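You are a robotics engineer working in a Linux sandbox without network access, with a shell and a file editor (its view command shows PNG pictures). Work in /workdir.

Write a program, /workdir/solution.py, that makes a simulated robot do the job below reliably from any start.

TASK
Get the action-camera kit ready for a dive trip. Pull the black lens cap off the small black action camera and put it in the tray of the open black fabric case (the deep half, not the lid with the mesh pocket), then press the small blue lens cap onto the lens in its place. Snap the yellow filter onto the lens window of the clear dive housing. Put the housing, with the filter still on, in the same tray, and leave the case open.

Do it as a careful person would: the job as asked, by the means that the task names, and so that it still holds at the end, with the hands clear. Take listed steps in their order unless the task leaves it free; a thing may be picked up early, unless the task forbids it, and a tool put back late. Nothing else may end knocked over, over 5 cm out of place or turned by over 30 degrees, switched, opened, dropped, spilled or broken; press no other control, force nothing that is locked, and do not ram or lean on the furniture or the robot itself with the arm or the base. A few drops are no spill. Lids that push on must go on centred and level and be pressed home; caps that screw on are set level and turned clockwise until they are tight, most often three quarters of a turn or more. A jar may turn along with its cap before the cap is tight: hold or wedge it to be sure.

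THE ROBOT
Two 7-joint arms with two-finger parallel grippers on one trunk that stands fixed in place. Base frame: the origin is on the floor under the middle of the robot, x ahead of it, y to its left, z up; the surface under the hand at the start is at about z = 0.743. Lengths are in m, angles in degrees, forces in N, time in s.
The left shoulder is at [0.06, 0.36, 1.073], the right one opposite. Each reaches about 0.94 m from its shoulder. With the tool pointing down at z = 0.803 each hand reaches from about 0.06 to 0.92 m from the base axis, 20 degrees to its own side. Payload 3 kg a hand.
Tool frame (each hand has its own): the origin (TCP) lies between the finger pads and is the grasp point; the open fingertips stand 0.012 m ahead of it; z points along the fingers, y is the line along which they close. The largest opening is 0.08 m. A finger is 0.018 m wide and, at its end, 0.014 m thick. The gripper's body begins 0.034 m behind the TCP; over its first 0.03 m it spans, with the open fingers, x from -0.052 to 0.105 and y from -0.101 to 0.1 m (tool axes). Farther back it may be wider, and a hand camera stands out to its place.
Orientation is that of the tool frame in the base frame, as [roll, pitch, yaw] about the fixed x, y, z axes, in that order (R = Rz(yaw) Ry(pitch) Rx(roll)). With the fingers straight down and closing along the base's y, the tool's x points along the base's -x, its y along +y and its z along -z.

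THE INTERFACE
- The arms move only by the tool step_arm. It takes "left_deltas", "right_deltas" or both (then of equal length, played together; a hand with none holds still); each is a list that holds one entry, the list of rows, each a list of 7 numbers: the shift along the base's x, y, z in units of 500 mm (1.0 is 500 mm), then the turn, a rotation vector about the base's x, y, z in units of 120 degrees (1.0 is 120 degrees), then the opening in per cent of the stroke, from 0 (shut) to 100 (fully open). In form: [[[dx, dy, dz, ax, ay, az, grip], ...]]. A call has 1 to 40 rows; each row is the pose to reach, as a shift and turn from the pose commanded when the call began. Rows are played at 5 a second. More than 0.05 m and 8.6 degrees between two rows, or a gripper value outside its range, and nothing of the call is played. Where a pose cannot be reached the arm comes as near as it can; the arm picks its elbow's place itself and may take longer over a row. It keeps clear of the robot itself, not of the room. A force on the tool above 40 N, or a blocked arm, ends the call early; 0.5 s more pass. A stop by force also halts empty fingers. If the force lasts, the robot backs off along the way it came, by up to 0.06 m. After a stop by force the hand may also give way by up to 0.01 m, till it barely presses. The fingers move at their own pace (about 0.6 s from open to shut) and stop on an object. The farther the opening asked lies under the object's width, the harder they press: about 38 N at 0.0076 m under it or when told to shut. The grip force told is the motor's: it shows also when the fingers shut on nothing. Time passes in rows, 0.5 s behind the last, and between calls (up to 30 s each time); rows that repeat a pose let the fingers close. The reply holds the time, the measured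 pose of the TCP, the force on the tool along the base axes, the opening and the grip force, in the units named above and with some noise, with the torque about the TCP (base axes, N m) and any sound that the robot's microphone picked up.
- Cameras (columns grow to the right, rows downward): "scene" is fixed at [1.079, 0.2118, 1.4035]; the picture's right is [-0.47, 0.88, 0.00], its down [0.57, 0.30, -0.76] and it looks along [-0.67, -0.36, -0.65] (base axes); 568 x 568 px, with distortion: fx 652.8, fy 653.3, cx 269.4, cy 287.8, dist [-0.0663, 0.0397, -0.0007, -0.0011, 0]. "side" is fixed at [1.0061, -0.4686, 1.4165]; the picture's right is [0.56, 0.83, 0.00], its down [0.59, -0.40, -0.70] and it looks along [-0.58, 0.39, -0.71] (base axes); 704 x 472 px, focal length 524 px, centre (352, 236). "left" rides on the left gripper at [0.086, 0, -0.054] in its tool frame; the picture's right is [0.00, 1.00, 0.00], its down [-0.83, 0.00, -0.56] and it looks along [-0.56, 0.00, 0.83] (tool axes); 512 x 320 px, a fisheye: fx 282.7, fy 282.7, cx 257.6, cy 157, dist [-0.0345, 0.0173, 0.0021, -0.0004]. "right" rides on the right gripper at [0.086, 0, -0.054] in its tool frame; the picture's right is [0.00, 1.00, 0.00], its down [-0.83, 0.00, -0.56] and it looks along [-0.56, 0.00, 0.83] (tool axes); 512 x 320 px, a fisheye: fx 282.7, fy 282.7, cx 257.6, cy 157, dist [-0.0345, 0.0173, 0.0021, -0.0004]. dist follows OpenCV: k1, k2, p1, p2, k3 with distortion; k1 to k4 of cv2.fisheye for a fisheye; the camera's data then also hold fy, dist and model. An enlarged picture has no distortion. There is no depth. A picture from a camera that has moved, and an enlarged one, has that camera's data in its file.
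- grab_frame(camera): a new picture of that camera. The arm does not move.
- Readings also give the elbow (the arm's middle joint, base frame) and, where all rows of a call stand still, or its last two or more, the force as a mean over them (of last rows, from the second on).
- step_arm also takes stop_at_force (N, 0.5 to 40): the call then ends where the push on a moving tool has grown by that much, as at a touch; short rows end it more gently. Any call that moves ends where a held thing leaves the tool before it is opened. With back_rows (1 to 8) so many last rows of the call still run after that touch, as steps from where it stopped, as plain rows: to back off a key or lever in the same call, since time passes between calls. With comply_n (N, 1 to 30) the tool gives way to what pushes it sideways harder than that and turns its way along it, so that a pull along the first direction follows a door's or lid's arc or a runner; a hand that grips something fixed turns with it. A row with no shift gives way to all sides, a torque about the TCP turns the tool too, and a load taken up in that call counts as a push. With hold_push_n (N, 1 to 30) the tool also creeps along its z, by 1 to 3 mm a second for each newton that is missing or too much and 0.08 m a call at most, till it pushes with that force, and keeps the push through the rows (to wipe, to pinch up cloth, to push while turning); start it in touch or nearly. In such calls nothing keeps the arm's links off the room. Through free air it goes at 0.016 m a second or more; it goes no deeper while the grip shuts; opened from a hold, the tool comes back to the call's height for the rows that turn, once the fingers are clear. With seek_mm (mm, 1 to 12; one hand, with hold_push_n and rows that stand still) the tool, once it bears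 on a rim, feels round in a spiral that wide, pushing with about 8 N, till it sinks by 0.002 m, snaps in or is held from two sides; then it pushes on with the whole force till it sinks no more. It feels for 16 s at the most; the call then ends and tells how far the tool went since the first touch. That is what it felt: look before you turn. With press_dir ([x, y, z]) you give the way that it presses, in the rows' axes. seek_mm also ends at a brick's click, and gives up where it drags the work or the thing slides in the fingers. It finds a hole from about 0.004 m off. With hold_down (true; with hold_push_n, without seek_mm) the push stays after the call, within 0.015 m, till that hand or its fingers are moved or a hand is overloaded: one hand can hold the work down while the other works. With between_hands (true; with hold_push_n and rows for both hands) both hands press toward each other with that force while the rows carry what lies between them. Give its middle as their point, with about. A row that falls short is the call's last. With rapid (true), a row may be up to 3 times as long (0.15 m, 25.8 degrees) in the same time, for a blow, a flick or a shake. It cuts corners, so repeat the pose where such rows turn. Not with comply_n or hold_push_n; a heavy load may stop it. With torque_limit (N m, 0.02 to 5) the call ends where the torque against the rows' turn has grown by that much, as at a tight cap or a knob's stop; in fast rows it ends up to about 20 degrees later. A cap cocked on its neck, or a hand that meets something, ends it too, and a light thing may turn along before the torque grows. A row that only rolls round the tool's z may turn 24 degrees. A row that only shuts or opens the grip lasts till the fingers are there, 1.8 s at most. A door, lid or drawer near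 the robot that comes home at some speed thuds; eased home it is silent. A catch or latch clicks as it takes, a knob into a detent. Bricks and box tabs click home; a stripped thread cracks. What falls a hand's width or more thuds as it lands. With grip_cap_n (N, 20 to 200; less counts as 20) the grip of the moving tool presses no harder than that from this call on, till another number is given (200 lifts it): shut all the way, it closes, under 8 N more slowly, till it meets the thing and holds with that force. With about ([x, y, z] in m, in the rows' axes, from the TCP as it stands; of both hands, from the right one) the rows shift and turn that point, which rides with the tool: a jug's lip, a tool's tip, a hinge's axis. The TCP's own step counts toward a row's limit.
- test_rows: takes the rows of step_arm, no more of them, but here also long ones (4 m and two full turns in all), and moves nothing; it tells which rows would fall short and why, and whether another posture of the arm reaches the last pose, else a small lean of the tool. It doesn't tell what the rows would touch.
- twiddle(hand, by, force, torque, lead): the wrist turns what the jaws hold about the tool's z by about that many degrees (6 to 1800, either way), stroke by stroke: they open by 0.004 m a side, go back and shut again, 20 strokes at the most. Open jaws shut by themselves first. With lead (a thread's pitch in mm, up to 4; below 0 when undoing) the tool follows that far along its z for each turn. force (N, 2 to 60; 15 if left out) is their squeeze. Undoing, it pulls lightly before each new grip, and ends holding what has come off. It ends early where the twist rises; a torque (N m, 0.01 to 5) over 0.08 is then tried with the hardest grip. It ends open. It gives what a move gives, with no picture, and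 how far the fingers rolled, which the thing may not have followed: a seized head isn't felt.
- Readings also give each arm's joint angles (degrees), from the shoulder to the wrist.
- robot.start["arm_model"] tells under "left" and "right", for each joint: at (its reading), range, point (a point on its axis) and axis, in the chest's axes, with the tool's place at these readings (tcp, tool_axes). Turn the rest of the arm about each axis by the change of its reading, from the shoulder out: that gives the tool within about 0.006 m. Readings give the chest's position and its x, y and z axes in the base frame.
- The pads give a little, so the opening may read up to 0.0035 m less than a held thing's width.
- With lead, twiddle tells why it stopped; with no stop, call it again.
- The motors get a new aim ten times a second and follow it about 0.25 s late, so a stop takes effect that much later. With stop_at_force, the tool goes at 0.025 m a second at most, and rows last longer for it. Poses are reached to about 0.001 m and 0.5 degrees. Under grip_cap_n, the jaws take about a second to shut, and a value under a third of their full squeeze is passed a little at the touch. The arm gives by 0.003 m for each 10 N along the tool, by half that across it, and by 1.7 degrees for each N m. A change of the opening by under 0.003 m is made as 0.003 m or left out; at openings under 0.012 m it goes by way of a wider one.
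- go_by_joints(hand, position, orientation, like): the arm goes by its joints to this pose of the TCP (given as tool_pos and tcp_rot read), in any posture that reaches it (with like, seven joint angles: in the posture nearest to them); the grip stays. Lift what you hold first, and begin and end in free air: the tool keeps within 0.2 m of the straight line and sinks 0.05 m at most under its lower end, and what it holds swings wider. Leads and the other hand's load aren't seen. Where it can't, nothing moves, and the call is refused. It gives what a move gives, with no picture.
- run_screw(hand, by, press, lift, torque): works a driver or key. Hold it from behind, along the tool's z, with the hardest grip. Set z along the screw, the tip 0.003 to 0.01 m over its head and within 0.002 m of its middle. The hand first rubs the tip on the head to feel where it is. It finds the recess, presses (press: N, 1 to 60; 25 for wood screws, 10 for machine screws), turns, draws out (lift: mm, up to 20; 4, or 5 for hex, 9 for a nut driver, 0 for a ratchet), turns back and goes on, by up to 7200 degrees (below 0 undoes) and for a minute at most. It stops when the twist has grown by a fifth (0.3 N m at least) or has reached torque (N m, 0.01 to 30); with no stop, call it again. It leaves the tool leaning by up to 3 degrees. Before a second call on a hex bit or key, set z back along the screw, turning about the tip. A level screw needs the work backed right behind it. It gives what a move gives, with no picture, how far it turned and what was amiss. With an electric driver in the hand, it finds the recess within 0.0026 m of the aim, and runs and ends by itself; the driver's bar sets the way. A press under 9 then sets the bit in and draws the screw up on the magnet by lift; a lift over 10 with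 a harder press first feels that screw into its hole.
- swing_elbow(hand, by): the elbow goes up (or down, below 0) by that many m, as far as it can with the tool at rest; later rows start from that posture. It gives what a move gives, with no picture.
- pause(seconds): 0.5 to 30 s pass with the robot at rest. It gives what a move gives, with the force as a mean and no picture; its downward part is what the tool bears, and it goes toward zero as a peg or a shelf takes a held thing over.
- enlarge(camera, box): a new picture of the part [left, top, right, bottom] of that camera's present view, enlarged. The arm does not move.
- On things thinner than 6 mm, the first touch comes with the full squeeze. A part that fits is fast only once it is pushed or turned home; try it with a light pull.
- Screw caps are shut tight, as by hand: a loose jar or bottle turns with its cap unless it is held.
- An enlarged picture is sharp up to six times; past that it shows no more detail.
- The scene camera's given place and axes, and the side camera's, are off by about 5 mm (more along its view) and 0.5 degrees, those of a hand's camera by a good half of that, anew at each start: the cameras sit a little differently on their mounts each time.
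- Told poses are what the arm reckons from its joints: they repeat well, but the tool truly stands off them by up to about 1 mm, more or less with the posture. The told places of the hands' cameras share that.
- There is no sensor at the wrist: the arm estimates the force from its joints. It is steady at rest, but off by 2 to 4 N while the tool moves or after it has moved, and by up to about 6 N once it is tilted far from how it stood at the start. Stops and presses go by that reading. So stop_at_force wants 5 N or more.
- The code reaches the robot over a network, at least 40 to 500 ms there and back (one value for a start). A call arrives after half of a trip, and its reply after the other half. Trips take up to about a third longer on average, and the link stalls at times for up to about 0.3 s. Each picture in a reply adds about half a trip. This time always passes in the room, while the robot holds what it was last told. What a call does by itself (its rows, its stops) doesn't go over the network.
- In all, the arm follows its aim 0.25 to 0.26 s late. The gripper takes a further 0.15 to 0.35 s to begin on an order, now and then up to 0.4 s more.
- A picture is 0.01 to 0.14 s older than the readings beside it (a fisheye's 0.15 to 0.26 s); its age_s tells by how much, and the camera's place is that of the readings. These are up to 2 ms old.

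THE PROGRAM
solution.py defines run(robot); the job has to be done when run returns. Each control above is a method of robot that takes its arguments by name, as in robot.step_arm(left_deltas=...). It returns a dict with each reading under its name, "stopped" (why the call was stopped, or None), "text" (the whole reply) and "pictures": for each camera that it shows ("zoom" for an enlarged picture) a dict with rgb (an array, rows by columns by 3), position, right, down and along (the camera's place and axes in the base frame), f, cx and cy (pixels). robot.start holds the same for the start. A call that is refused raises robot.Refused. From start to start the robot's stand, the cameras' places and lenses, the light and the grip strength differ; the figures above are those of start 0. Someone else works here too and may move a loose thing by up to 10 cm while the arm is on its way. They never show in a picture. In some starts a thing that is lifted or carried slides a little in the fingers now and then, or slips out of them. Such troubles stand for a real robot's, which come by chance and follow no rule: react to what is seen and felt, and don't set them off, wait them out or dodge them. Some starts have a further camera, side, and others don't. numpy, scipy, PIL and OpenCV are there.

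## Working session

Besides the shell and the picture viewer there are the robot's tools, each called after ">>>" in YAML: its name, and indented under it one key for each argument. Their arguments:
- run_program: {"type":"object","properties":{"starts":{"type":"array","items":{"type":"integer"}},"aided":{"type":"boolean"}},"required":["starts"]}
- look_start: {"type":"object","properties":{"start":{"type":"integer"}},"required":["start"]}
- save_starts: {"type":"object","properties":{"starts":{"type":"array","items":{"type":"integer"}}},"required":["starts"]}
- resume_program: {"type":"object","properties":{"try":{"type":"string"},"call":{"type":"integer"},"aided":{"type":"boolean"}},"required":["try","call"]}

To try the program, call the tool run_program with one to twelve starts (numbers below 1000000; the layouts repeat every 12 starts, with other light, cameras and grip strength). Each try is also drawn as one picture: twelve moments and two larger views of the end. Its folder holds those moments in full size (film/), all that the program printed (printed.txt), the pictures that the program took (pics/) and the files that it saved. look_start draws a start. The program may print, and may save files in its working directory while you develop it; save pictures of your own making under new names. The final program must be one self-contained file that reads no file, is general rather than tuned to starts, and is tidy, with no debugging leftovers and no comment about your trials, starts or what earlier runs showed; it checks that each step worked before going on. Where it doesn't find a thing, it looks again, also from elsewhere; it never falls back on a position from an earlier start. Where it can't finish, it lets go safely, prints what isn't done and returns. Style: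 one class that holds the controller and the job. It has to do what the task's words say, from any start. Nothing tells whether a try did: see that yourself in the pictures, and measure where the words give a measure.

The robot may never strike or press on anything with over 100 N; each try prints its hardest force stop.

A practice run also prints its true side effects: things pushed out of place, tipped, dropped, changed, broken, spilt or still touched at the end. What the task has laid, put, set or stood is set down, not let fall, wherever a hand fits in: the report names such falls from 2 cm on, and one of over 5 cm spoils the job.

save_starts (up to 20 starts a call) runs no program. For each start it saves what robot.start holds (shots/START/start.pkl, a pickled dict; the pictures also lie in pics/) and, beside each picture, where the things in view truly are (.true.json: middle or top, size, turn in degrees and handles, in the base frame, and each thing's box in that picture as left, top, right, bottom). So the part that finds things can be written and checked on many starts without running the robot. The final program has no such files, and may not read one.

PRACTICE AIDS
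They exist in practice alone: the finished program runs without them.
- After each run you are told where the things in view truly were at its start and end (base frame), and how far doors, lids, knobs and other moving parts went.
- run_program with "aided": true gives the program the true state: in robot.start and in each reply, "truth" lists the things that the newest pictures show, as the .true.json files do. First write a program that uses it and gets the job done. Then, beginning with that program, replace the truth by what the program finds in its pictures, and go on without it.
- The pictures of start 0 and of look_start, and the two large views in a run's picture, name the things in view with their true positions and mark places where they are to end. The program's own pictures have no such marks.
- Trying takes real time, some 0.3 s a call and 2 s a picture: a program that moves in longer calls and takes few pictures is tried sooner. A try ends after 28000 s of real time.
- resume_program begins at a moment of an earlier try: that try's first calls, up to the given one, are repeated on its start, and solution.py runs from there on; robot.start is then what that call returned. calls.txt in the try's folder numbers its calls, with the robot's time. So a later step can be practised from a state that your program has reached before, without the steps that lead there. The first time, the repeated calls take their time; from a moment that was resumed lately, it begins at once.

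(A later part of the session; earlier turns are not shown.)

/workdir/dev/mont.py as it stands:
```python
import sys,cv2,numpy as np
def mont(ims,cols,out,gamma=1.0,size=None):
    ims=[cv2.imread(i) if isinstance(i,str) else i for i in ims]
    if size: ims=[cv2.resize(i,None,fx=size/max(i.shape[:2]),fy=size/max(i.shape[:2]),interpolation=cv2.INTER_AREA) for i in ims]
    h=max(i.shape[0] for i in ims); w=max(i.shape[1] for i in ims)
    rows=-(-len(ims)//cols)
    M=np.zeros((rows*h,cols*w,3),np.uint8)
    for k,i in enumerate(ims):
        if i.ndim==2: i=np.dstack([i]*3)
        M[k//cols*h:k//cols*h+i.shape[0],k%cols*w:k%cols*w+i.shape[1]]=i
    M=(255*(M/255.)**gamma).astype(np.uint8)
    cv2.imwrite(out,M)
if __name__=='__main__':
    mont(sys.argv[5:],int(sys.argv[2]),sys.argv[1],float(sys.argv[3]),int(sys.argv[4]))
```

```bash
cd /workdir && sed -n 940,1360p solution.py
```

```text
        shares = [agreement(thing, [view], pose) - 0.02 * gap(pose, self.at[name]) for pose in poses]
        if max(shares) < 0.7 * thing.sure:
            return False
        self.at[name] = poses[int(np.argmax(shares))]
        return True

    def confirm_held(self, view):
        """Correct the held thing's pose in the hand from a view, and mask it there; tell whether it was seen."""
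        held, thing = self.held, THINGS[self.held.name]
        if held.name == 'blue cap':
            across = np.abs(held.pose[1, :2]) > 0.7
            thing = blue_cap(np.where(across, self.width(held.hand) / 2 + 0.4, thing.box[1, :2]))
        pose = fit(thing, [view], view.tool @ held.pose, (3, 3, 3, 4, 4, 2), (5, 4, 3, 2, 1.2, 0.7, 0.5))
        seen = agreement(thing, [view], pose) > thing.sure
        if seen:
            held.pose = inverse(view.tool) @ pose
        blot(view.clear, view, apply(view.tool @ held.pose, hull(held.name)), 4)
        return seen

    def seating(self, name, views):
        """A part's shift and turn from its seat, or None if these views of it don't show its base under it."""
        base, seat, part, fast = FITS[name].base, FITS[name].seat, self.at[name], name in self.snapped
        if part[2, 3] < self.table + 15:
            return None
        for view in views:
            blot(view.clear, view, apply(part, hull(name)), 4)
        options = []
        for turned in (part, part @ turn('z', 180)):
            level = turn('z', heading(turned)) @ THINGS[base].rest
            level[:3, 3] = part[:3, 3]
            pose = fit(THINGS[base], views, (turned if fast else level) @ inverse(seat), (3, 3, 3, 1, 1, 3))
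            options.append((agreement(THINGS[base], views, pose, 0.6), pose, turned))
        share, pose, turned = max(options, key=lambda option: option[0])
        if share > (0.3 if fast else 0.5):
            self.at[base] = pose
            return untwist(inverse(pose @ seat) @ turned)
        if fast:
            raise RuntimeError(f'the {base} is not to be seen under the {name}')
        return None

    def is_in_tray(self, name):
        """Tell whether a thing, as last seen, lies down in the tray."""
        points = np.vstack([corners(box) for box in THINGS[name].solids])
        local = apply(inverse(self.at['case']) @ self.at[name], points)
        return bool(((local > TRAY[0]) & (local < TRAY[1])).all())

    # ------------------------------------------------------------ handling

    def carried(self):
        return self.tool(self.held.hand) @ self.held.pose

    def tightness(self, tool, opening, name):
        """By how many mm a hand at that pose comes too near to the table and to all things but the one named."""
        points = apply(shift(z=3) @ tool, hand_points(opening))
        rooms = [room(points, pose, THINGS[other].solids) for other, pose in self.at.items() if other != name]
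        return sum(max(4 - space, 0) for space in rooms + [points[:, 2].min() + 3 - self.table])

    def plan(self, name, goals=None, tilts=range(0, 37, 4)):
        """Choose the hand, the grasp and the one of the goals that are best for carrying a thing."""
        start, options = self.at[name], []
        for hand, goal, spin, tilt, height in product(HANDS, goals or [start], (0, 90, 180, 270), tilts, (1.0, 3.5)):
            plan = hold(name, hand, upright(name, start) @ pinch(spin, tilt, height), start, goal)
            ends = [start @ plan.grasp, goal @ plan.grasp]
            if all(reaches(hand, end) for end in ends):
                tight = self.tightness(ends[0], plan.width + 10, name) + self.tightness(ends[1], plan.width + 4, name)
                cost = (abs(tilt) + 10 * tight + 8 * height + 0.1 * sum(abs(heading(end)) for end in ends)
                        + 0.1 * (spin % 180) + 0.02 * max(overreach(hand, end) for end in ends))
                options.append((cost, plan))
        if not options:
            raise RuntimeError(f'no arm reaches far enough to carry the {name}')
        return min(options, key=lambda option: option[0])[1]

    def drag(self, name, hand, top, offset):
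        """Slide a thing by so many mm, with the shut fingers pressed on its top at that pose."""
        tool = min((top @ pinch(spin, tilt, 1) for spin in range(0, 360, 15) for tilt in (0, 15)),
                   key=lambda tool: (1000 * (not reaches(hand, tool)) + 100 * self.tightness(tool, 0, name)
                                     - 10 * lean(tool) + abs(heading(tool))))
        self.make_way(hand)
        self.opening[hand] = 0
        self.travel(hand, shift(z=45) @ tool)
        self.settle(hand, tool)
        self.play(hand, np.linspace(-0.4, 1, 32).clip(0)[:, None] * np.r_[offset, 0, 0, 0], hold_push_n=7)
        self.nudge(hand, (0, 0, 45))
        self.at[name] = shift(*offset) @ self.at[name]

    def draw_out(self, name, hand):
        """Drag a part away from what it lies against."""
        top = self.at[name] @ upright(name, self.at[name]) @ shift(z=THINGS[name].box[1, 2])
        others = [(pose, THINGS[other].solids) for other, pose in self.at.items() if other != name]

        def clearance(offset):
            return sum(min(room([top[:3, 3] + share * offset], *other) for other in others) for share in (0.3, 1))

        self.drag(name, hand, top, max((30 * turn('z', way)[:3, 0] for way in range(0, 360, 15)), key=clearance))

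    def slide_camera(self, offset):
        """Drag the camera by its cap, and keep count of how far it is from its place."""
        self.drag('camera', 'right', self.at['camera'] @ ON_LENS @ shift(z=7), offset)
        self.camera_shift += offset

    def take(self, plan):
        """Grip a thing as planned, after a last look at it."""
        name, hand = plan.name, plan.hand
        tight = self.tightness(self.at[name] @ plan.grasp, plan.width + 10, name)
        if tight > 6 and apply(self.at[name], hull(name))[:, 2].max() < self.table + 19:
            self.draw_out(name, hand)
            raise RuntimeError(f'the {name} lies too near to other things to be gripped')
        self.make_way(hand)
        self.opening[hand] = plan.width + 10 - min(tight, 4)
        self.travel(hand, shift(z=45) @ self.at[name] @ plan.grasp)
        seen = self.confirm(name, self.photograph(hand, self.at[name][:3, 3], 40))
        self.settle(hand, self.at[name] @ plan.grasp)
        if not (self.confirm(name, self.photograph(hand, self.at[name][:3, 3], 40)) or seen):
            raise RuntimeError(f'the {name} is no longer where it was')
        plan.pose = inverse(self.tool(hand)) @ self.at[name]
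        plan.pose[1, 3] = 0
        self.jaws(hand, squeeze(plan))
        if self.width(hand) < plan.width - 12:
            raise RuntimeError(f'the fingers missed the {name}')
        self.held = plan

    def release(self):
        """Open the hand just enough to free what it holds, and draw it back."""
        self.at[self.held.name] = self.carried()
        held, self.held = self.held, None
        self.jaws(held.hand, held.width + 4)
        self.nudge(held.hand, (0, 0, 30))

    def set_down(self, goal):
        """Carry the held thing to a pose, lower it till it rests, and let go."""
        held, hand = self.held, self.held.hand
        above = shift(z=max(self.table + CARRY_HEIGHT + held.hang - goal[2, 3], 10)) @ goal
        self.travel(hand, above @ inverse(held.pose))
        if held.name in FITS:
            self.confirm_held(self.photograph(hand, self.carried()[:3, 3], 40))
        self.settle(hand, above @ inverse(held.pose))
        if not all(self.glide(hand, shift(z=3) @ goal @ inverse(held.pose), 4, stop_at_force=7) for _ in range(2)):
            self.nudge(hand, (0, 0, -14), 1, stop_at_force=5)
        if self.carried()[2, 3] > goal[2, 3] + 9:
            raise RuntimeError(f'something lies where the {held.name} is to go')
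        self.nudge(hand, (0, 0, 1))
        self.release()

    def free_spot(self):
        """A pose on the bare table, among the things and in reach of both arms, for the held thing."""
        held, here = self.held, self.carried()
        others = {name: pose for name, pose in self.at.items() if name != held.name}
        known = cv2.convexHull(np.float32([pose[:2, 3] for pose in self.at.values()]))
        places = []
        for x, y in product(range(-200, 201, 10), range(-300, 301, 10)):
            place = shift(here[0, 3] + x, here[1, 3] + y, self.table)
            outside = max(-cv2.pointPolygonTest(known, place[:2, 3].tolist(), True), 0)
            crowded = max(50 - min(room([place[:3, 3]], pose, [THINGS[name].box]) for name, pose in others.items()), 0)
            far = max(0, *(overreach(hand, place @ DOWN) for hand in HANDS))
            places.append((outside + 2 * crowded + far + 0.1 * np.hypot(x, y), place))
        options = []
        for (cost, place), spin in product(sorted(places, key=lambda item: item[0])[:80], range(-120, 121, 30)):
            spot = place @ turn('z', heading(here) + spin)
            tool = spot @ inverse(held.pose)
            tight = self.tightness(tool, held.width + 10, held.name)
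            options.append((cost + 10 * tight + 0.02 * abs(spin) + 1000 * (not reaches(held.hand, tool)), spot))
        return min(options, key=lambda option: option[0])[1]

    def turn_over(self):
        """Pass the held part, which is upside down, to the other hand, which takes it from its top."""
        held, giver, taker = self.held, self.held.hand, OTHER[self.held.hand]
        inward = np.array([0, SIDE[giver], 0])
        facing = {hand: turn('x', -90 * SIDE[hand]) @ turn('z', -45 * SIDE[hand] * way) @ DOWN
                  for hand, way in ((giver, 1), (taker, -1))}
        meeting = shift(600, 0, self.table + 190)
        rest = {hand: meeting @ shift(y=300 * SIDE[hand]) @ DOWN for hand in HANDS}
        self.opening[taker] = 80
        try:
            for hand in (taker, giver):
                self.travel(hand, rest[hand])
                self.move(hand, meeting @ shift(y=150 * SIDE[hand]) @ facing[hand])
            self.move(giver, meeting @ facing[giver])
            self.confirm_held(self.photograph(giver, self.carried()[:3, 3], 40))
            grasp = max((pinch(spin, 0, 0) for spin in (0, 90, 180, 270)),
                        key=lambda grasp: (self.carried() @ grasp)[:3, 0] @ facing[taker][:3, 0])
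            passed = hold(held.name, taker, grasp)
            self.move(taker, shift(*-30 * inward) @ self.carried() @ grasp)
            self.settle(taker, self.carried() @ grasp)
            self.held = None
            self.jaws(taker, squeeze(passed))
            self.jaws(giver, 80)
            self.held = passed
        finally:
            for hand in (giver, taker):
                self.nudge(hand, (0, 150 * SIDE[hand], 0), 25)
            for hand in (giver, taker):
                self.move(hand, rest[hand])
        self.park(giver)

    def lay_flat(self, name):
        """Take a part however it lies, and lay it on the bare table with its top up."""
        self.take(self.plan(name, tilts=range(-16, 49, 8)))
        self.held.origin = None
        if lean(self.at[name]) > 90:
            self.turn_over()
        self.set_down(self.free_spot())

    def hook_on(self, seat):
        """Hook a corner of the held part over its seat, draw it snug and roll it level; tell whether it sank on."""
        held, joint = self.held, FITS[self.held.name]
        outward = np.sign(joint.corner) / np.sqrt(2)

        def tool(out, height, tilt):
            rolled = twist(np.r_[joint.corner + out * outward + (0, 0, height), tilt * np.cross((0, 0, 1), outward)])
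            return seat @ rolled @ shift(*-joint.corner) @ inverse(held.pose)

        depth = joint.rim - 1.7
        self.glide(held.hand, tool(2.4, depth + 8, 9), 5, stop_at_force=10)
        self.confirm_held(self.photograph(held.hand, self.carried()[:3, 3], 40))
        self.settle(held.hand, tool(2.4, depth + 4, 9))
        idle = self.force(held.hand)
        self.glide(held.hand, tool(2.4, depth, 9), 1.5)
        if (self.force(held.hand) - idle)[2] > 6:
            return False
        path = [tool(out, depth, 9) for out in (1.4, 0.4, -0.6)]
        path += [tool(-0.6 - 3 * share, depth - share, 9 - 9 * share) for share in np.linspace(0, 1, 9)[1:]]
        self.follow(held.hand, path + [tool(-3.6, 1, 0)])
        self.at[joint.base] = shift(*(self.carried() - seat)[:2, 3]) @ self.at[joint.base]
        return (inverse(seat) @ self.carried())[2, 3] < joint.rim - 1.4

    def put_on(self, name):
        """Carry a part to its base, line the two up by eye and leave the part lying in its seat."""
        base, seat = FITS[name].base, FITS[name].seat
        plan = self.plan(name, [self.at[base] @ seat @ turn('z', spin) for spin in (0, 180)])
        self.take(plan)
        plan.pose = plan.pose @ inverse(plan.goal) @ self.at[base] @ seat
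        for ahead, rise, tilt in ((14, 32, 0), (25, 26, 8), (10, 36, -8)):
            tool = self.at[base] @ seat @ shift(z=rise) @ inverse(plan.pose)
            self.travel(plan.hand, tool @ shift(x=-ahead) @ turn('y', tilt))
            view = self.photograph(plan.hand, apply(self.at[base] @ seat, (0, 0, 12)), 52)
            if self.confirm_held(view) and self.confirm(base, view):
                if self.hook_on(self.at[base] @ seat):
                    return self.release()
                self.nudge(plan.hand, (0, 0, 16), 3)
        raise RuntimeError(f'the {name} does not go onto the {base}')

    def press(self, name):
        """Press a part with the fingertips, ever harder, till it snaps home; tell whether it did."""
        plan = self.plan(name)
        hand, height = plan.hand, THINGS[name].box[1, 2]
        self.make_way(hand)
        self.opening[hand] = plan.width - 22
        self.travel(hand, self.at[name] @ shift(z=height + 30) @ plan.grasp)
        if not self.confirm(name, self.photograph(hand, self.at[name][:3, 3], 40)):
            raise RuntimeError(f'the {name} is no longer where it was')
        self.settle(hand, self.at[name] @ shift(z=height + 1) @ plan.grasp)
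        self.heard, idle, up = '', self.force(hand), self.at[name][:3, 2]
        for _ in range(14):
            stopped = self.nudge(hand, -2 * up, 1)
            if stopped or 'snap' in self.heard or (self.force(hand) - idle) @ up > 30:
                break
        self.nudge(hand, 45 * up)
        return 'snap' in self.heard

    def pull_cap(self):
        """Pull the black cap off with the left hand while a finger of the right holds the camera down."""
        before = self.at['camera']
        axes = before[:3, :3]
        self.make_way('right')
        self.opening = {'left': 45, 'right': 80}
        self.travel('right', before @ shift(z=25) @ HOLD)
        try:
            self.settle('right', before @ shift(z=4) @ HOLD)
            self.travel('left', before @ shift(0, 60, 50) @ PULL)
            self.move('left', before @ shift(0, 8, 20) @ PULL)
            seen = self.confirm('camera', self.photograph('left', before[:3, 3], 45))
            if not seen or gap(before, self.at['camera']) > 4:
                raise RuntimeError('the camera is no longer where it was')
            self.settle('left', self.at['camera'] @ shift(z=3) @ PULL)
            self.nudge('left', axes @ (0, 0, -6), 2)
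            self.jaws('left', 0)
            if self.width('left') < 25:
                raise RuntimeError('the fingers missed the black cap')
            self.nudge('right', (0, 0, -15), 4)
            self.heard, idle = '', self.force('left')
            for step in (5, 3, 3, 3, 3, 3):
                self.nudge('left', axes @ (0, 0, step), 2)
                risen = (inverse(self.at['camera']) @ self.tool('left') @ inverse(PULL))[2, 3]
                free = risen > 6 and (idle - self.force('left'))[2] < 9 and self.force('right')[2] > 12
                if 'pop' in self.heard or free:
                    if self.width('left') > 14:
                        self.held = hold('black cap', 'left', inverse(ON_LENS) @ PULL)
                    break
            if not self.held:
                raise RuntimeError('the black cap does not come off')
        finally:
            if not self.held:
                self.jaws('left', 45)
            self.nudge('right', (0, 0, 15), 15)
            self.nudge('right', axes @ (0, -40, 30), 15)
            self.nudge('left', axes @ (0, 0, 8))
            self.nudge('left', axes @ (0, 25, 8))
        self.park('right')

    def let_go(self):
        """Put back whatever is held, or failing that lower it till it rests, and open the hand."""
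        try:
            if self.held:
                self.set_down(self.free_spot() if self.held.origin is None else self.held.origin)
        except RuntimeError:
            if self.held:
                self.nudge(self.held.hand, (0, 0, -100), 3, stop_at_force=7)
                self.release()

    # ------------------------------------------------------------ the job

    # Each step looks first. It tells whether it found its work done; if not, it does the next piece of it.

    def uncap(self):
        """Get the black cap off the camera and onto the table, where it can be gripped for the tray."""
        if 'black cap' not in self.at:
            self.locate('camera')
            tool = self.at['camera'] @ PULL
            if overreach('left', tool) > 0:
                self.slide_camera((into_reach('left', tool, 12) - tool)[:3, 3])
                return False
            self.pull_cap()
            self.set_down(self.free_spot())
        return True

    def stow_cap(self):
        """Get the black cap into the tray, clear of the housing's place."""
        self.locate('case')
        self.locate('black cap')
        cap = apply(self.at['black cap'], hull('black cap'))
        if self.is_in_tray('black cap') and room(cap, self.at['case'] @ HOUSING_IN_TRAY, THINGS['housing'].solids) > -2:
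            return True
        place = self.at['case'] @ CAP_IN_TRAY @ upright('black cap', self.at['black cap'])
        plan = self.plan('black cap', [place @ turn('z', spin) for spin in (0, 90, 180, 270)])
        self.take(plan)
        self.set_down(plan.goal)
        return False

    def mate(self, name):
        """Get the blue cap or the filter into its seat and pressed home."""
        offset = self.seating(name, self.locate(name))
        misfit = np.inf if offset is None else np.abs(offset / IN_SEAT).max()
        if name in self.snapped and misfit < 2:
            return True
        self.snapped.discard(name)
        if misfit < 1 and (self.press(name) or offset[2] < FITS[name].home):
            self.snapped.add(name)
        elif misfit < 3:
            self.put_on(name)
        elif lean(self.at[name]) > 6 or self.at[name][2, 3] > self.table + 9:
            self.lay_flat(name)
        else:
            self.locate(FITS[name].base)
            self.put_on(name)
        return False

    def return_camera(self):
        """Get the camera back to its place if it was drawn into reach."""
        if np.linalg.norm(self.camera_shift) > 20:
            self.slide_camera(-self.camera_shift)
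            return self.mate('blue cap')
        return True

    def stow_housing(self):
        """Get the housing into the tray, carrying it by the filter's frame."""
        self.locate('case')
        if not self.mate('filter'):
            return False
        if self.is_in_tray('housing'):
            return True
        on_housing = inverse(self.at['housing']) @ self.at['filter']
        plan = self.plan('filter', [self.at['case'] @ HOUSING_IN_TRAY @ on_housing])
        plan.hang = (THINGS['housing'].rest @ FITS['filter'].seat)[2, 3] + lean(self.at['housing'])
        self.take(plan)
        self.set_down(plan.goal)
        return False

    def complete(self, step):
        """Repeat a step till it finds its work done; give None, or what kept it from that."""
        trouble = 'it does not stay as it is put'
        for _ in range(ATTEMPTS):
            try:
                try:
                    if step():
                        return None
                finally:
                    self.let_go()
            except (RuntimeError, self.robot.Refused) as error:
                trouble = str(error)
                self.swings.append(self.swings.pop(0))
            except LookupError as error:
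                return str(error)
        return trouble

    def run(self):
        """Do the steps in their order, tell what isn't done, and draw the hands clear."""
        steps = {'find the kit': self.survey,
                 'pull the black cap off the camera': self.uncap,
                 'put the black cap in the tray': self.stow_cap,
                 'press the blue cap onto the lens': lambda: self.mate('blue cap'),
                 'leave the camera in its place': self.return_camera,
                 'snap the filter onto the housing': lambda: self.mate('filter'),
                 'put the housing in the tray': self.stow_housing}
        for index, step in enumerate(steps.values()):
            trouble = self.complete(step)
            if trouble:
                print(f'Not done: {"; ".join(list(steps)[index:])} ({trouble}).')
                break
        for hand in HANDS:
            try:
                self.park(hand)
            except (RuntimeError, self.robot.Refused) as error:
                print(f'Not done: draw the {hand} hand clear ({error}).')


def run(robot):
    DiveKit(robot).run()
```

```bash
cd /workdir && ls runs | tail -40; cat dev/end.py
```

```text
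031_start19
031_start26
032_start17
032_start27
032_start28
032_start29
032_start32
033_start100
033_start101
033_start102
033_start103
033_start104
033_start105
033_start106
033_start107
033_start108
033_start109
033_start110
033_start111
035_start123459
035_start17293
035_start250012
035_start333341
035_start480006
035_start4812
035_start512347
035_start60338
035_start678908
035_start777777
035_start854326
035_start999983
036_start854326
037_start854326
038_start854326
039_start854326
040_start854326
041_start854326
042_start854326
043_start854326
044_start854326
# last tray view and last blue-cap view of each start of a run, from the program's own pictures
import sys,glob,json,cv2,numpy as np; sys.path.insert(0,'/workdir/dev')
from mont import mont
top=[];bot=[]
for d in sorted(glob.glob(f'/workdir/runs/{sys.argv[1]}*'),key=lambda d:int(d.split('start')[-1])):
    fs=sorted(glob.glob(d+'/pics/*zoom.png'),key=lambda f:int(f.split('/')[-1].split('_')[0]))
    G=lambda f:(255*(cv2.imread(f)/255.)**.7).astype(np.uint8)
    a=G(fs[-1]); b=a*0
    for f in fs[::-1]:
        im=cv2.imread(f).astype(float)
        if (im[...,0]>1.5*im[...,2]+25).mean()>.04: b=G(f); break
    cv2.putText(a,d.split('start')[-1],(5,50),0,2,(0,255,255),3); top.append(a); bot.append(b)
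mont(top+bot,len(top),'/workdir/dev/out/a.png',1,int(sys.argv[2]))
```

```bash
cd /workdir; python3 dev/end.py 035 160; for d in runs/035_*; do echo $d $(ls $d/pics | grep -c zoom.png) pauses=$(grep -c pause $d/calls.txt) calls=$(wc -l < $d/calls.txt) $(tail -1 $d/calls.txt | cut -c1-60) "$(cat $d/printed.txt | head -2)"; done
```

```text
runs/035_start123459 62 pauses=0 calls=228 228 456.8 s step_arm 
runs/035_start17293 68 pauses=0 calls=249 249 424.4 s step_arm 
runs/035_start250012 62 pauses=0 calls=240 240 430.6 s go_by_joints 
runs/035_start333341 62 pauses=0 calls=263 263 461.6 s go_by_joints 
runs/035_start480006 83 pauses=2 calls=337 337 643.1 s step_arm 
runs/035_start4812 62 pauses=0 calls=275 275 502.8 s step_arm 
runs/035_start512347 62 pauses=0 calls=236 236 407.6 s step_arm 
runs/035_start60338 62 pauses=0 calls=241 241 468.9 s go_by_joints 
runs/035_start678908 62 pauses=0 calls=263 263 453.4 s go_by_joints 
runs/035_start777777 62 pauses=0 calls=285 285 466.3 s step_arm 
runs/035_start854326 79 pauses=0 calls=264 264 493.9 s go_by_joints Not done: press the blue cap onto the lens; leave the camera in its place; snap the filter onto the housing; put the housing in the tray (the blue cap is not to be seen).
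runs/035_start999983 70 pauses=0 calls=299 299 527.0 s go_by_joints 
```

View /workdir/dev/out/a.png

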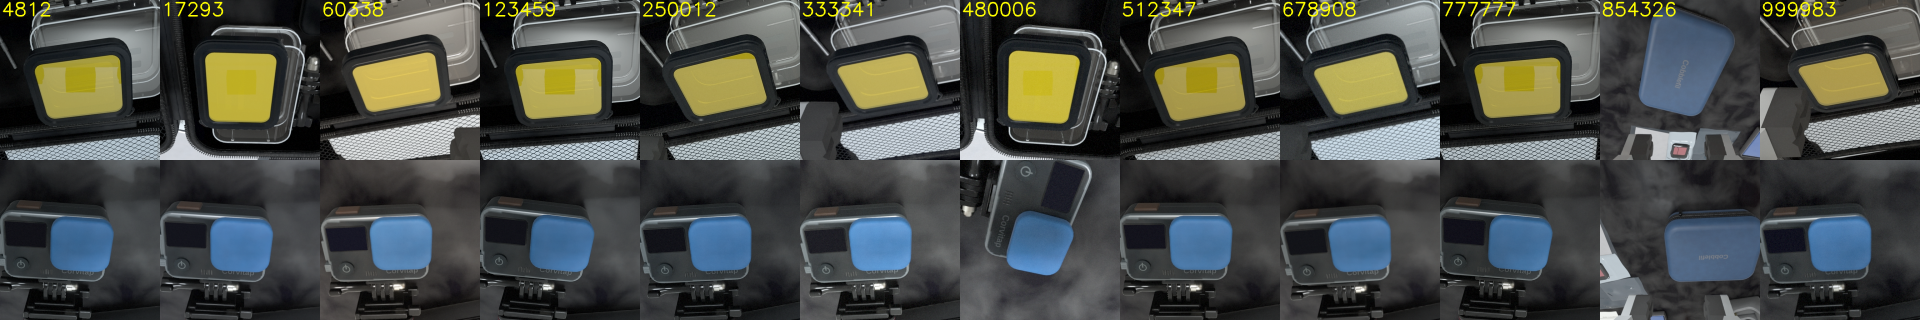

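```bash
cd /workdir && cat dev/pc.py; for s in 17293 480006 999983; do echo $s; ls runs/035_start$s/pics | grep zoom.png | sort -n | sed 's/_zoom.png//' | tr '\n' ' '; echo; done
```

```text
# python3 dev/pc.py RUN size start:from-to ...
import sys,glob,cv2,numpy as np; sys.path.insert(0,'/workdir/dev')
from mont import mont
ims=[]
for a in sys.argv[3:]:
    s,r=a.split(':'); lo,hi=map(int,r.split('-'))
    d=f'/workdir/runs/{sys.argv[1]}_start{s}'
    fs=sorted(glob.glob(d+'/pics/*zoom.png'),key=lambda f:int(f.split('/')[-1].split('_')[0]))
    calls=[int(l.split()[0]) for l in open(d+'/calls.txt') if 'enlarge' in l][-len(fs):]
    for c,f in zip(calls,fs):
        if lo<=c<=hi:
            a=(255*(cv2.imread(f)/255.)**.6).astype(np.uint8)
            cv2.putText(a,f'{s[:3]}:{c}',(5,60),0,2.2,(0,255,255),4); ims.append(a)
mont(ims,10,'/workdir/dev/out/c.png',1,int(sys.argv[2]))
17293
003 006 007 010 013 014 018 020 023 027 029 031 034 036 045 079 081 084 086 089 093 110 113 115 117 120 122 124 126 130 133 137 140 152 154 157 170 172 175 177 181 183 188 193 197 199 211 213 216 229 231 233 236 238 240 243 245 251 253 255 257 260 264 268 278 280 282 284 
480006
003 006 007 011 013 014 018 020 023 027 029 031 035 038 048 083 087 090 094 099 102 113 116 120 123 127 130 134 138 141 144 148 151 154 158 161 164 168 171 175 179 181 198 201 204 208 211 214 217 221 225 227 231 234 243 247 251 264 267 271 273 277 280 285 287 291 293 307 310 315 327 330 334 337 340 343 347 351 355 370 373 376 379 
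999983
003 006 007 010 013 014 017 020 022 026 028 031 035 038 047 080 084 087 091 096 101 118 122 126 128 130 132 136 138 157 161 164 166 171 174 178 180 183 187 192 194 206 208 211 226 228 233 236 239 243 247 249 253 255 265 268 272 290 294 297 300 304 307 311 313 317 328 331 335 338 
```

```bash
cd /workdir && python3 dev/pc.py 035 130 17293:165-260 480006:100-230 999983:185-300
```

```text
(no output)
```

View /workdir/dev/out/c.png

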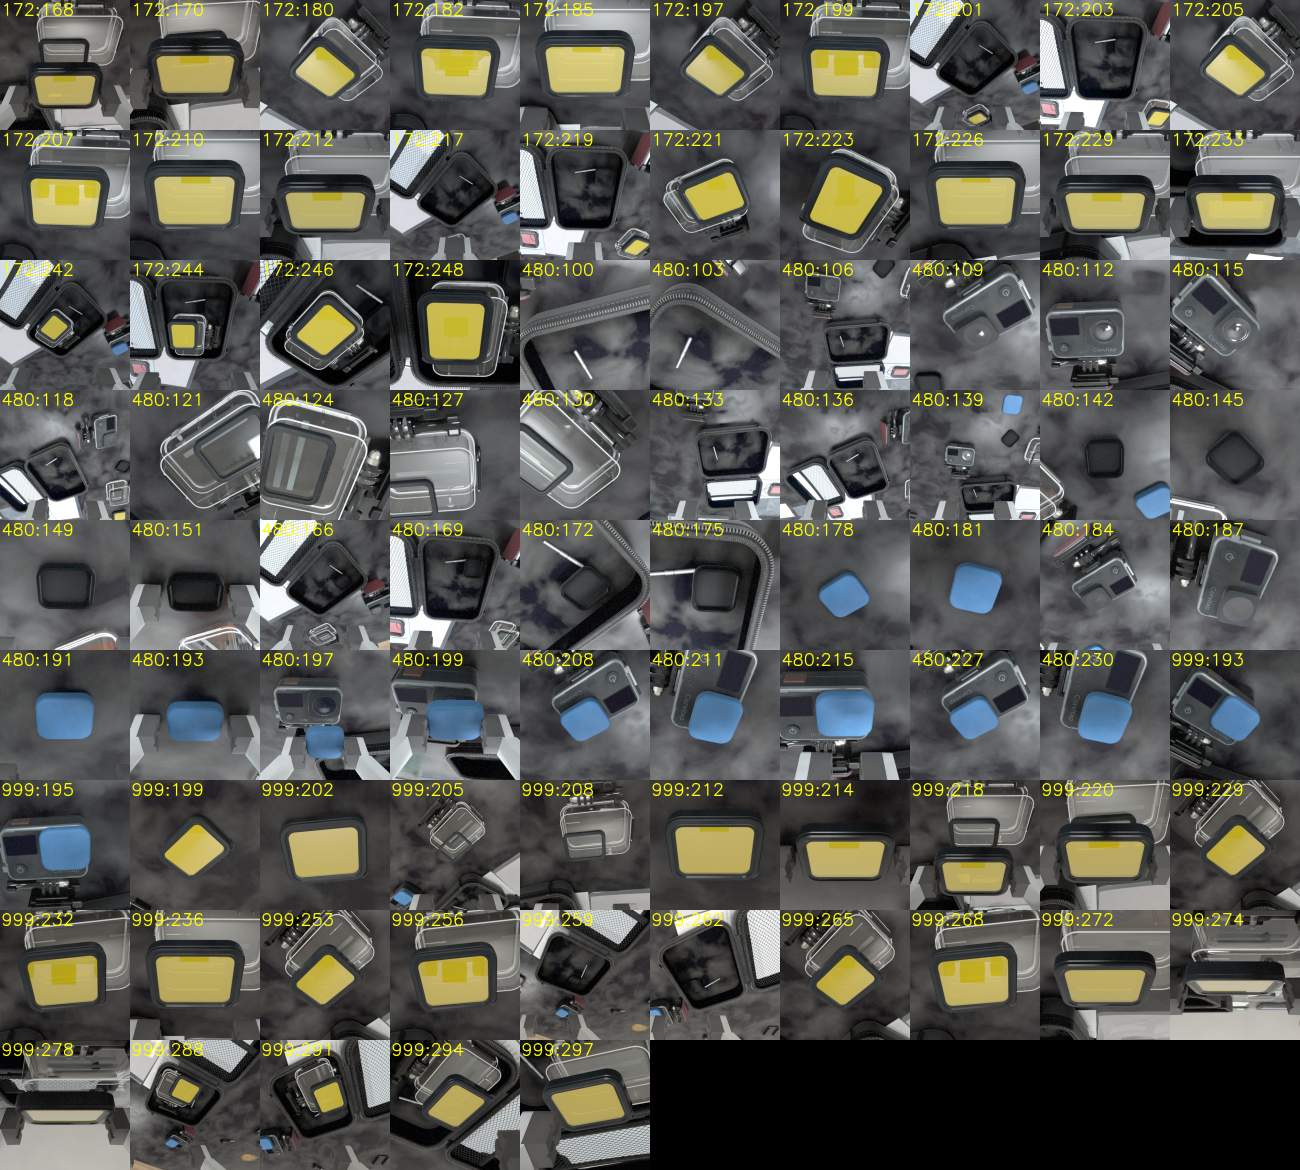

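```bash
cd /workdir; python3 dev/pc.py 035 130 999983:14-195
```

```text
(no output)
```

View /workdir/dev/out/c.png

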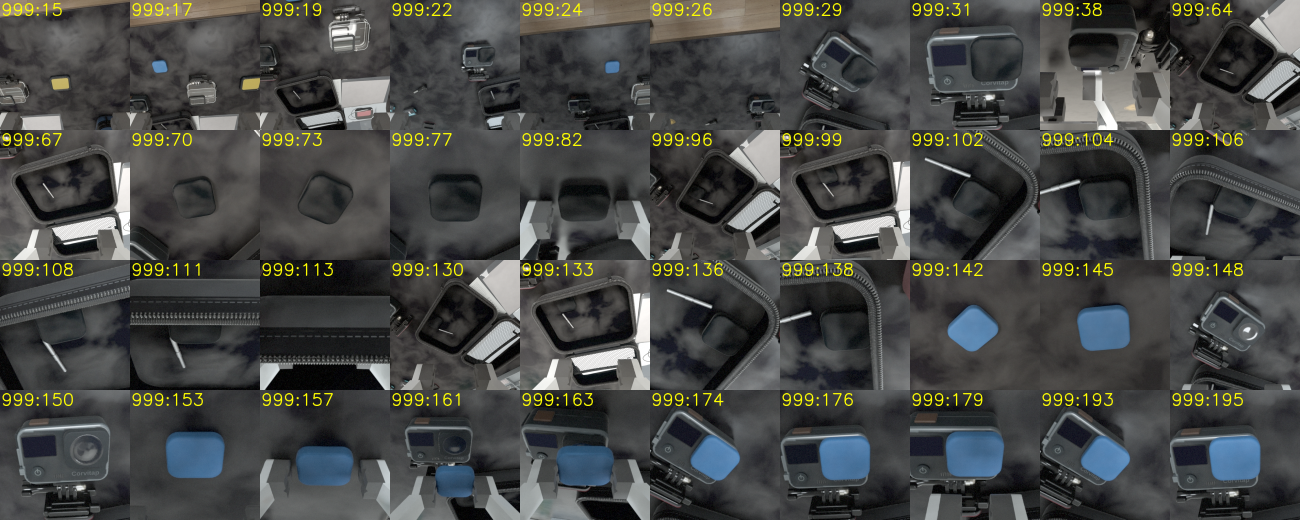

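```bash
cd /workdir && cat dev/t20.py; cat dev/t16.py; cat dev/debug.py; ls shots; ls runs/035_start999983; head -5 runs/035_start999983/calls.txt; cat runs/035_start999983/pics/126_zoom.json
```

```text
import sys,glob,json,pickle,cv2,numpy as np; sys.path.insert(0,'/workdir')
from solution import *
np.set_printoptions(suppress=True,precision=2)
def load(f):
    p=json.load(open(f[:-4]+'.json')); p['rgb']=cv2.imread(f)[...,::-1].copy(); return p
for d in sorted(glob.glob(f'/workdir/runs/{sys.argv[1]}*')):
    s=d.split('start')[-1]
    fs=sorted(glob.glob(d+'/pics/*zoom.png'),key=lambda f:int(f.split('/')[-1].split('_')[0]))
    P=[load(f) for f in fs]
    k=DiveKit(SimpleNamespace(start=pickle.load(open(f'/workdir/shots/{s}/start.pkl','rb'))))
    it=iter(P); k.jaws=lambda *a:None; k.enlarge=lambda *a:next(it)
    ok=[k.calibrate(h) for h in HANDS]
    last=max(i for i,p in enumerate(P) if (p['rgb'][...,2].astype(float)>1.5*p['rgb'][...,0].astype(float)+25).mean()>.04)
    out=[]
    for pair in ((last-4,last-3),(last-1,last)):
        views=[make_view(P[i],camera_pose(P[i])@inverse(k.told_mount['right'])@k.mount['right']) for i in pair]
        w=views[0]
        rough=best_pose(THINGS['blue cap'],[w],[g for g in blob_poses(THINGS['blue cap'],w,745) if lean(g)<10],0.6)
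        pose=refine('blue cap',views,rough,rough[2,3]-27)
        if pose is None: out.append(None); continue
        k.at={'blue cap':pose}; k.table=pose[2,3]-27; k.snapped=set()
        out.append(k.seating('blue cap',views))
    print(s,ok,'before',out[0],'after',out[1])
# replays the measure step offline on logged view pairs
import sys,re,glob; from vw import *
from multiprocessing import Pool
def P(s):
    m=re.search(r'\(([-\d.]+) ([-\d.]+) ([-\d.]+) \| h([-\d.]+) t([-\d.]+),([-\d.]+)\)',s); x,y,z,h,a,b=map(float,m.groups())
    return shift(x,y,z)@turn('z',h)@turn('y',-a)@turn('x',b)
def cases(name,pat):
    out=[]
    for d in sorted(glob.glob('/workdir/runs/'+pat)):
        try: L=open(d+'/log.txt').read().split('\n')
        except: continue
        rough=None
        for l in L:
            s=l.strip()
            if s.startswith('detect '+name) or re.match('best '+name+r' \[\d+\]',s): rough=None if 'None' in s else P(s)
            m=re.match(r'fit '+name+r' \[(\d+), (\d+)\]',s)
            if m and rough is not None: out.append((d.split('/')[-1],int(m[1]),int(m[2]),rough,P(s))); rough=None
    return out
def ground(v,p):
    at=v.d['at']
    if 'case' in at:
        l=(inverse(at['case'])@p)[:3,3]
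        if abs(l[0])<55 and abs(l[1])<75: return 'T',l[2]+31.5
    return 't',p[2,3]-v.d['table']
def one(c):
    run,a,b,rough,old=c; views=[load(run,a),load(run,b)]
    T=THINGS[name]
    if lean(rough)>5 or len(sys.argv)>4:
        r=best_pose(T,views[:1],blob_poses(T,views[0],views[0].d['table']),T.sure); rough=rough if r is None else r
    p=refine(name,views,rough,views[0].d['table'])
    if p is None: return f'{run[1:3]}/{run[9:]}:{a} None',True
    g,z=ground(views[0],p); L=lean(p); s=support(THINGS[name],views,p)
    return f'{run[1:3]}/{run[9:]}:{a} {g}{z:.1f}({ground(views[0],old)[1]:.1f}) L{L:.0f} s{s:.2f}', (2<abs(z)<20 or 5<L or s<.8)
if __name__=='__main__':
    name=sys.argv[1]
    with Pool(8) as pool: r=pool.map(one,cases(name,sys.argv[2]))
    print(len(r),'; '.join(t for t,odd in r if odd or len(sys.argv)>3))


# ---- debug wrapper
import pickle, traceback, time
np.set_printoptions(suppress=True, precision=2, linewidth=200)
_depth = [0]; _n = [0]; _calls = [0]; _quiet = [0]
def log(*a):
    with open('log.txt', 'a') as f: print('  ' * _depth[0] + ' '.join(str(x) for x in a), file=f)
def _p(T):
    if T is None: return 'None'
    return '(%.2f %.2f %.2f | h%.2f t%.2f,%.2f)' % (*T[:3, 3], heading(T), *np.degrees(np.arcsin(T[2, :2].clip(-1, 1))))
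def _s(x):
    if isinstance(x, np.ndarray) and x.shape == (4, 4): return _p(x)
    if isinstance(x, SimpleNamespace): return 'ns(' + ','.join(f'{k}={_s(v)}' for k, v in vars(x).items() if k in ('name', 'hand', 'grasp', 'goal', 'cost', 'id')) + ')'
    if isinstance(x, (list, tuple)): return '[' + ','.join(_s(v) for v in x[:6]) + ']'
    if callable(x): return getattr(x, '__name__', 'fn')
    return str(x)[:70]
def _name(m):
    return next((k for k, v in list(THINGS.items()) + list(globals().items()) if v is m), 'model')
def _wrap(name):
    fn = getattr(DiveKit, name)
    def w(self, *a, **k):
        log('>', name, *[_s(x) for x in a]); _depth[0] += 1
        try: r = fn(self, *a, **k)
        except Exception as e:
            log('!!', type(e).__name__, e); raise
        finally: _depth[0] -= 1
        if r is not None: log('<', name, _s(r))
        if name == 'survey': log('table', self.table, {k: _p(v) for k, v in self.at.items()})
        if name == 'calibrate': log('mount', untwist(inverse(CAMERA_MOUNT) @ self.mount[a[0]]))
        return r
    w.__name__ = name
    setattr(DiveKit, name, w)
for _k, _v in list(vars(DiveKit).items()):
    if callable(_v) and _k not in ('__init__', 'tool', 'width', 'force', 'play', 'jaws', 'nudge', 'glide', 'move', 'travel', 'park', 'make_way', 'enlarge', 'photograph', 'look', 'overview', 'tightness', 'spot', 'splay', 'feels', 'is_hidden', 'read', 'swing_to', 'run', 'listen', 'follow', 'carried', 'sightings', 'complete', 'let_go', 'confirm', 'confirm_held'): _wrap(_k)
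_play = DiveKit.play
def play(self, hand, steps, **o):
    _calls[0] += 1; r = _play(self, hand, steps, **o); R = self.readings
    extra = [l for l in R['text'].split('\n') if l.strip() and not l.startswith(('t:', 'left_', 'right_', 'chest', 'left joints', 'right joints'))]
    log(f'#{_calls[0]} t{R["t"]:.0f}', hand[0], np.asarray(steps[-1]).round(1), *(o.keys()), '->', _p(self.tool(hand)), 'F', R[hand + '_force'], 'w%.1f/%.0f' % (self.width(hand), self.opening[hand]), 'g', R[hand + '_finger_force'], R['stopped'] or '', *[e[:160] for e in extra if 'mean' not in e and 'so far' not in e and 'stopped in' not in e])
    with open('joints.txt', 'a') as f: print(_calls[0], hand[0], *self.tool(hand)[:3, 3].round().astype(int), round(heading(self.tool(hand))), *np.round(R[hand + '_joint angles']).astype(int), file=f)
    return r
DiveKit.play = play
class _R:
    def __init__(s, r, k): s.r = r; s.k = k
    def __getattr__(s, n): return getattr(s.r, n)
    def go_by_joints(s, hand, **o):
        _calls[0] += 1; j = s.k.readings[hand + '_joint angles']
        try: R = s.r.go_by_joints(hand=hand, **o)
        except Exception as e:
            log('NOTE refused', np.round(j).astype(int)); raise
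        log(f'#{_calls[0]} t{R["t"]:.0f} swing', hand[0], np.round(j).astype(int), np.round(R[hand + '_joint angles']).astype(int), 'F', R[hand + '_force'], R['stopped'] or '')
        return R
_init = DiveKit.__init__
def init(self, robot): _init(self, _R(robot, self))
DiveKit.__init__ = init
_enl = DiveKit.enlarge
def enl(self, *a):
    _calls[0] += 1; return _enl(self, *a)
DiveKit.enlarge = enl
_photo = DiveKit.photograph
def photo(self, hand, *a, **k):
    v = _photo(self, hand, *a, **k); v.id = _n[0]; _n[0] += 1
    pickle.dump(dict(png=cv2.imencode('.png', _raw[0]['rgb'])[1], f=v.f, cx=v.centre[0], cy=v.centre[1], pose=v.pose, tool=v.tool, width=self.width(hand), at=dict(self.at), table=self.table, hand=hand, held=self.held), open(f'v{v.id:03d}.pkl', 'wb'))
    log(f'#{_calls[0]} view', v.id, hand)
    return v
DiveKit.photograph = photo
_raw = [None]; _mv = make_view
def make_view(picture, pose):
    _raw[0] = picture; return _mv(picture, pose)
_fit, _detect = fit, detect
def fit(m, views, guess, *a, **k):
    p = _fit(m, views, guess, *a, **k)
    if not _quiet[0] and hasattr(views[0], 'id'): log('fit', _name(m), [v.id for v in views], _p(p), 'd', untwist(inverse(guess) @ p), 'agree', [round(agreement(m, [v], p), 2) for v in views])
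    return p
def detect(m, views, *a, **k):
    _quiet[0] += 1; t = time.process_time(); p = _detect(m, views, *a, **k); _quiet[0] -= 1
    log('detect', _name(m), [v.id for v in views], _p(p), '' if p is None else [round(agreement(m, [v], p), 2) for v in views], '%.1fs' % (time.process_time() - t))
    return p
_best, _support = best_pose, support
def best_pose(m, views, *a):
    _quiet[0] += 1; p = _best(m, views, *a); log('best', _name(m), [v.id for v in views], _p(p), '' if p is None else 'lean %.0f sup %.2f' % (lean(p), _support(m, views, p))); _quiet[0] -= 1
    return p
def support(m, views, p):
    _quiet[0] += 1; r = _support(m, views, p); _quiet[0] -= 1
    if not _quiet[0]: log('support %.2f' % r)
    return r
_conf = DiveKit.confirm
def conf(self, name, view):
    _quiet[0] += 1; b = self.at[name]; r = _conf(self, name, view); _quiet[0] -= 1
    log('confirm', name, view.id, r, _p(self.at[name]), 'd', untwist(inverse(b) @ self.at[name]).round(1), 'agree %.2f' % agreement(THINGS[name], [view], self.at[name]))
    return r
DiveKit.confirm = conf
_agreement = agreement
def agreement(m, *a, **k):
    r = _agreement(m, *a, **k)
    return r
def run(robot):
    try: DiveKit(robot).run()
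    except Exception:
        log(traceback.format_exc()); print(traceback.format_exc()[-400:])
0
1
10
100
101
102
103
104
105
106
107
108
109
11
110
111
12
13
14
15
16
17
18
19
2
3
4
5
6
7
8
9
calls.txt
film
film.png
pics
printed.txt
solution.py
1 1.6 s step_arm
2 3.5 s step_arm
3 3.6 s enlarge
4 5.8 s step_arm
5 6.0 s enlarge
{"position": [0.8458, -0.087, 0.8919], "right": [-0.6403, -0.7682, -0.0029], "down": [-0.6356, 0.5277, 0.5636], "along": [-0.4314, 0.3627, -0.8261], "f": 749.1, "cx": 326.0, "cy": 348.8, "age_s": 0.178}
```

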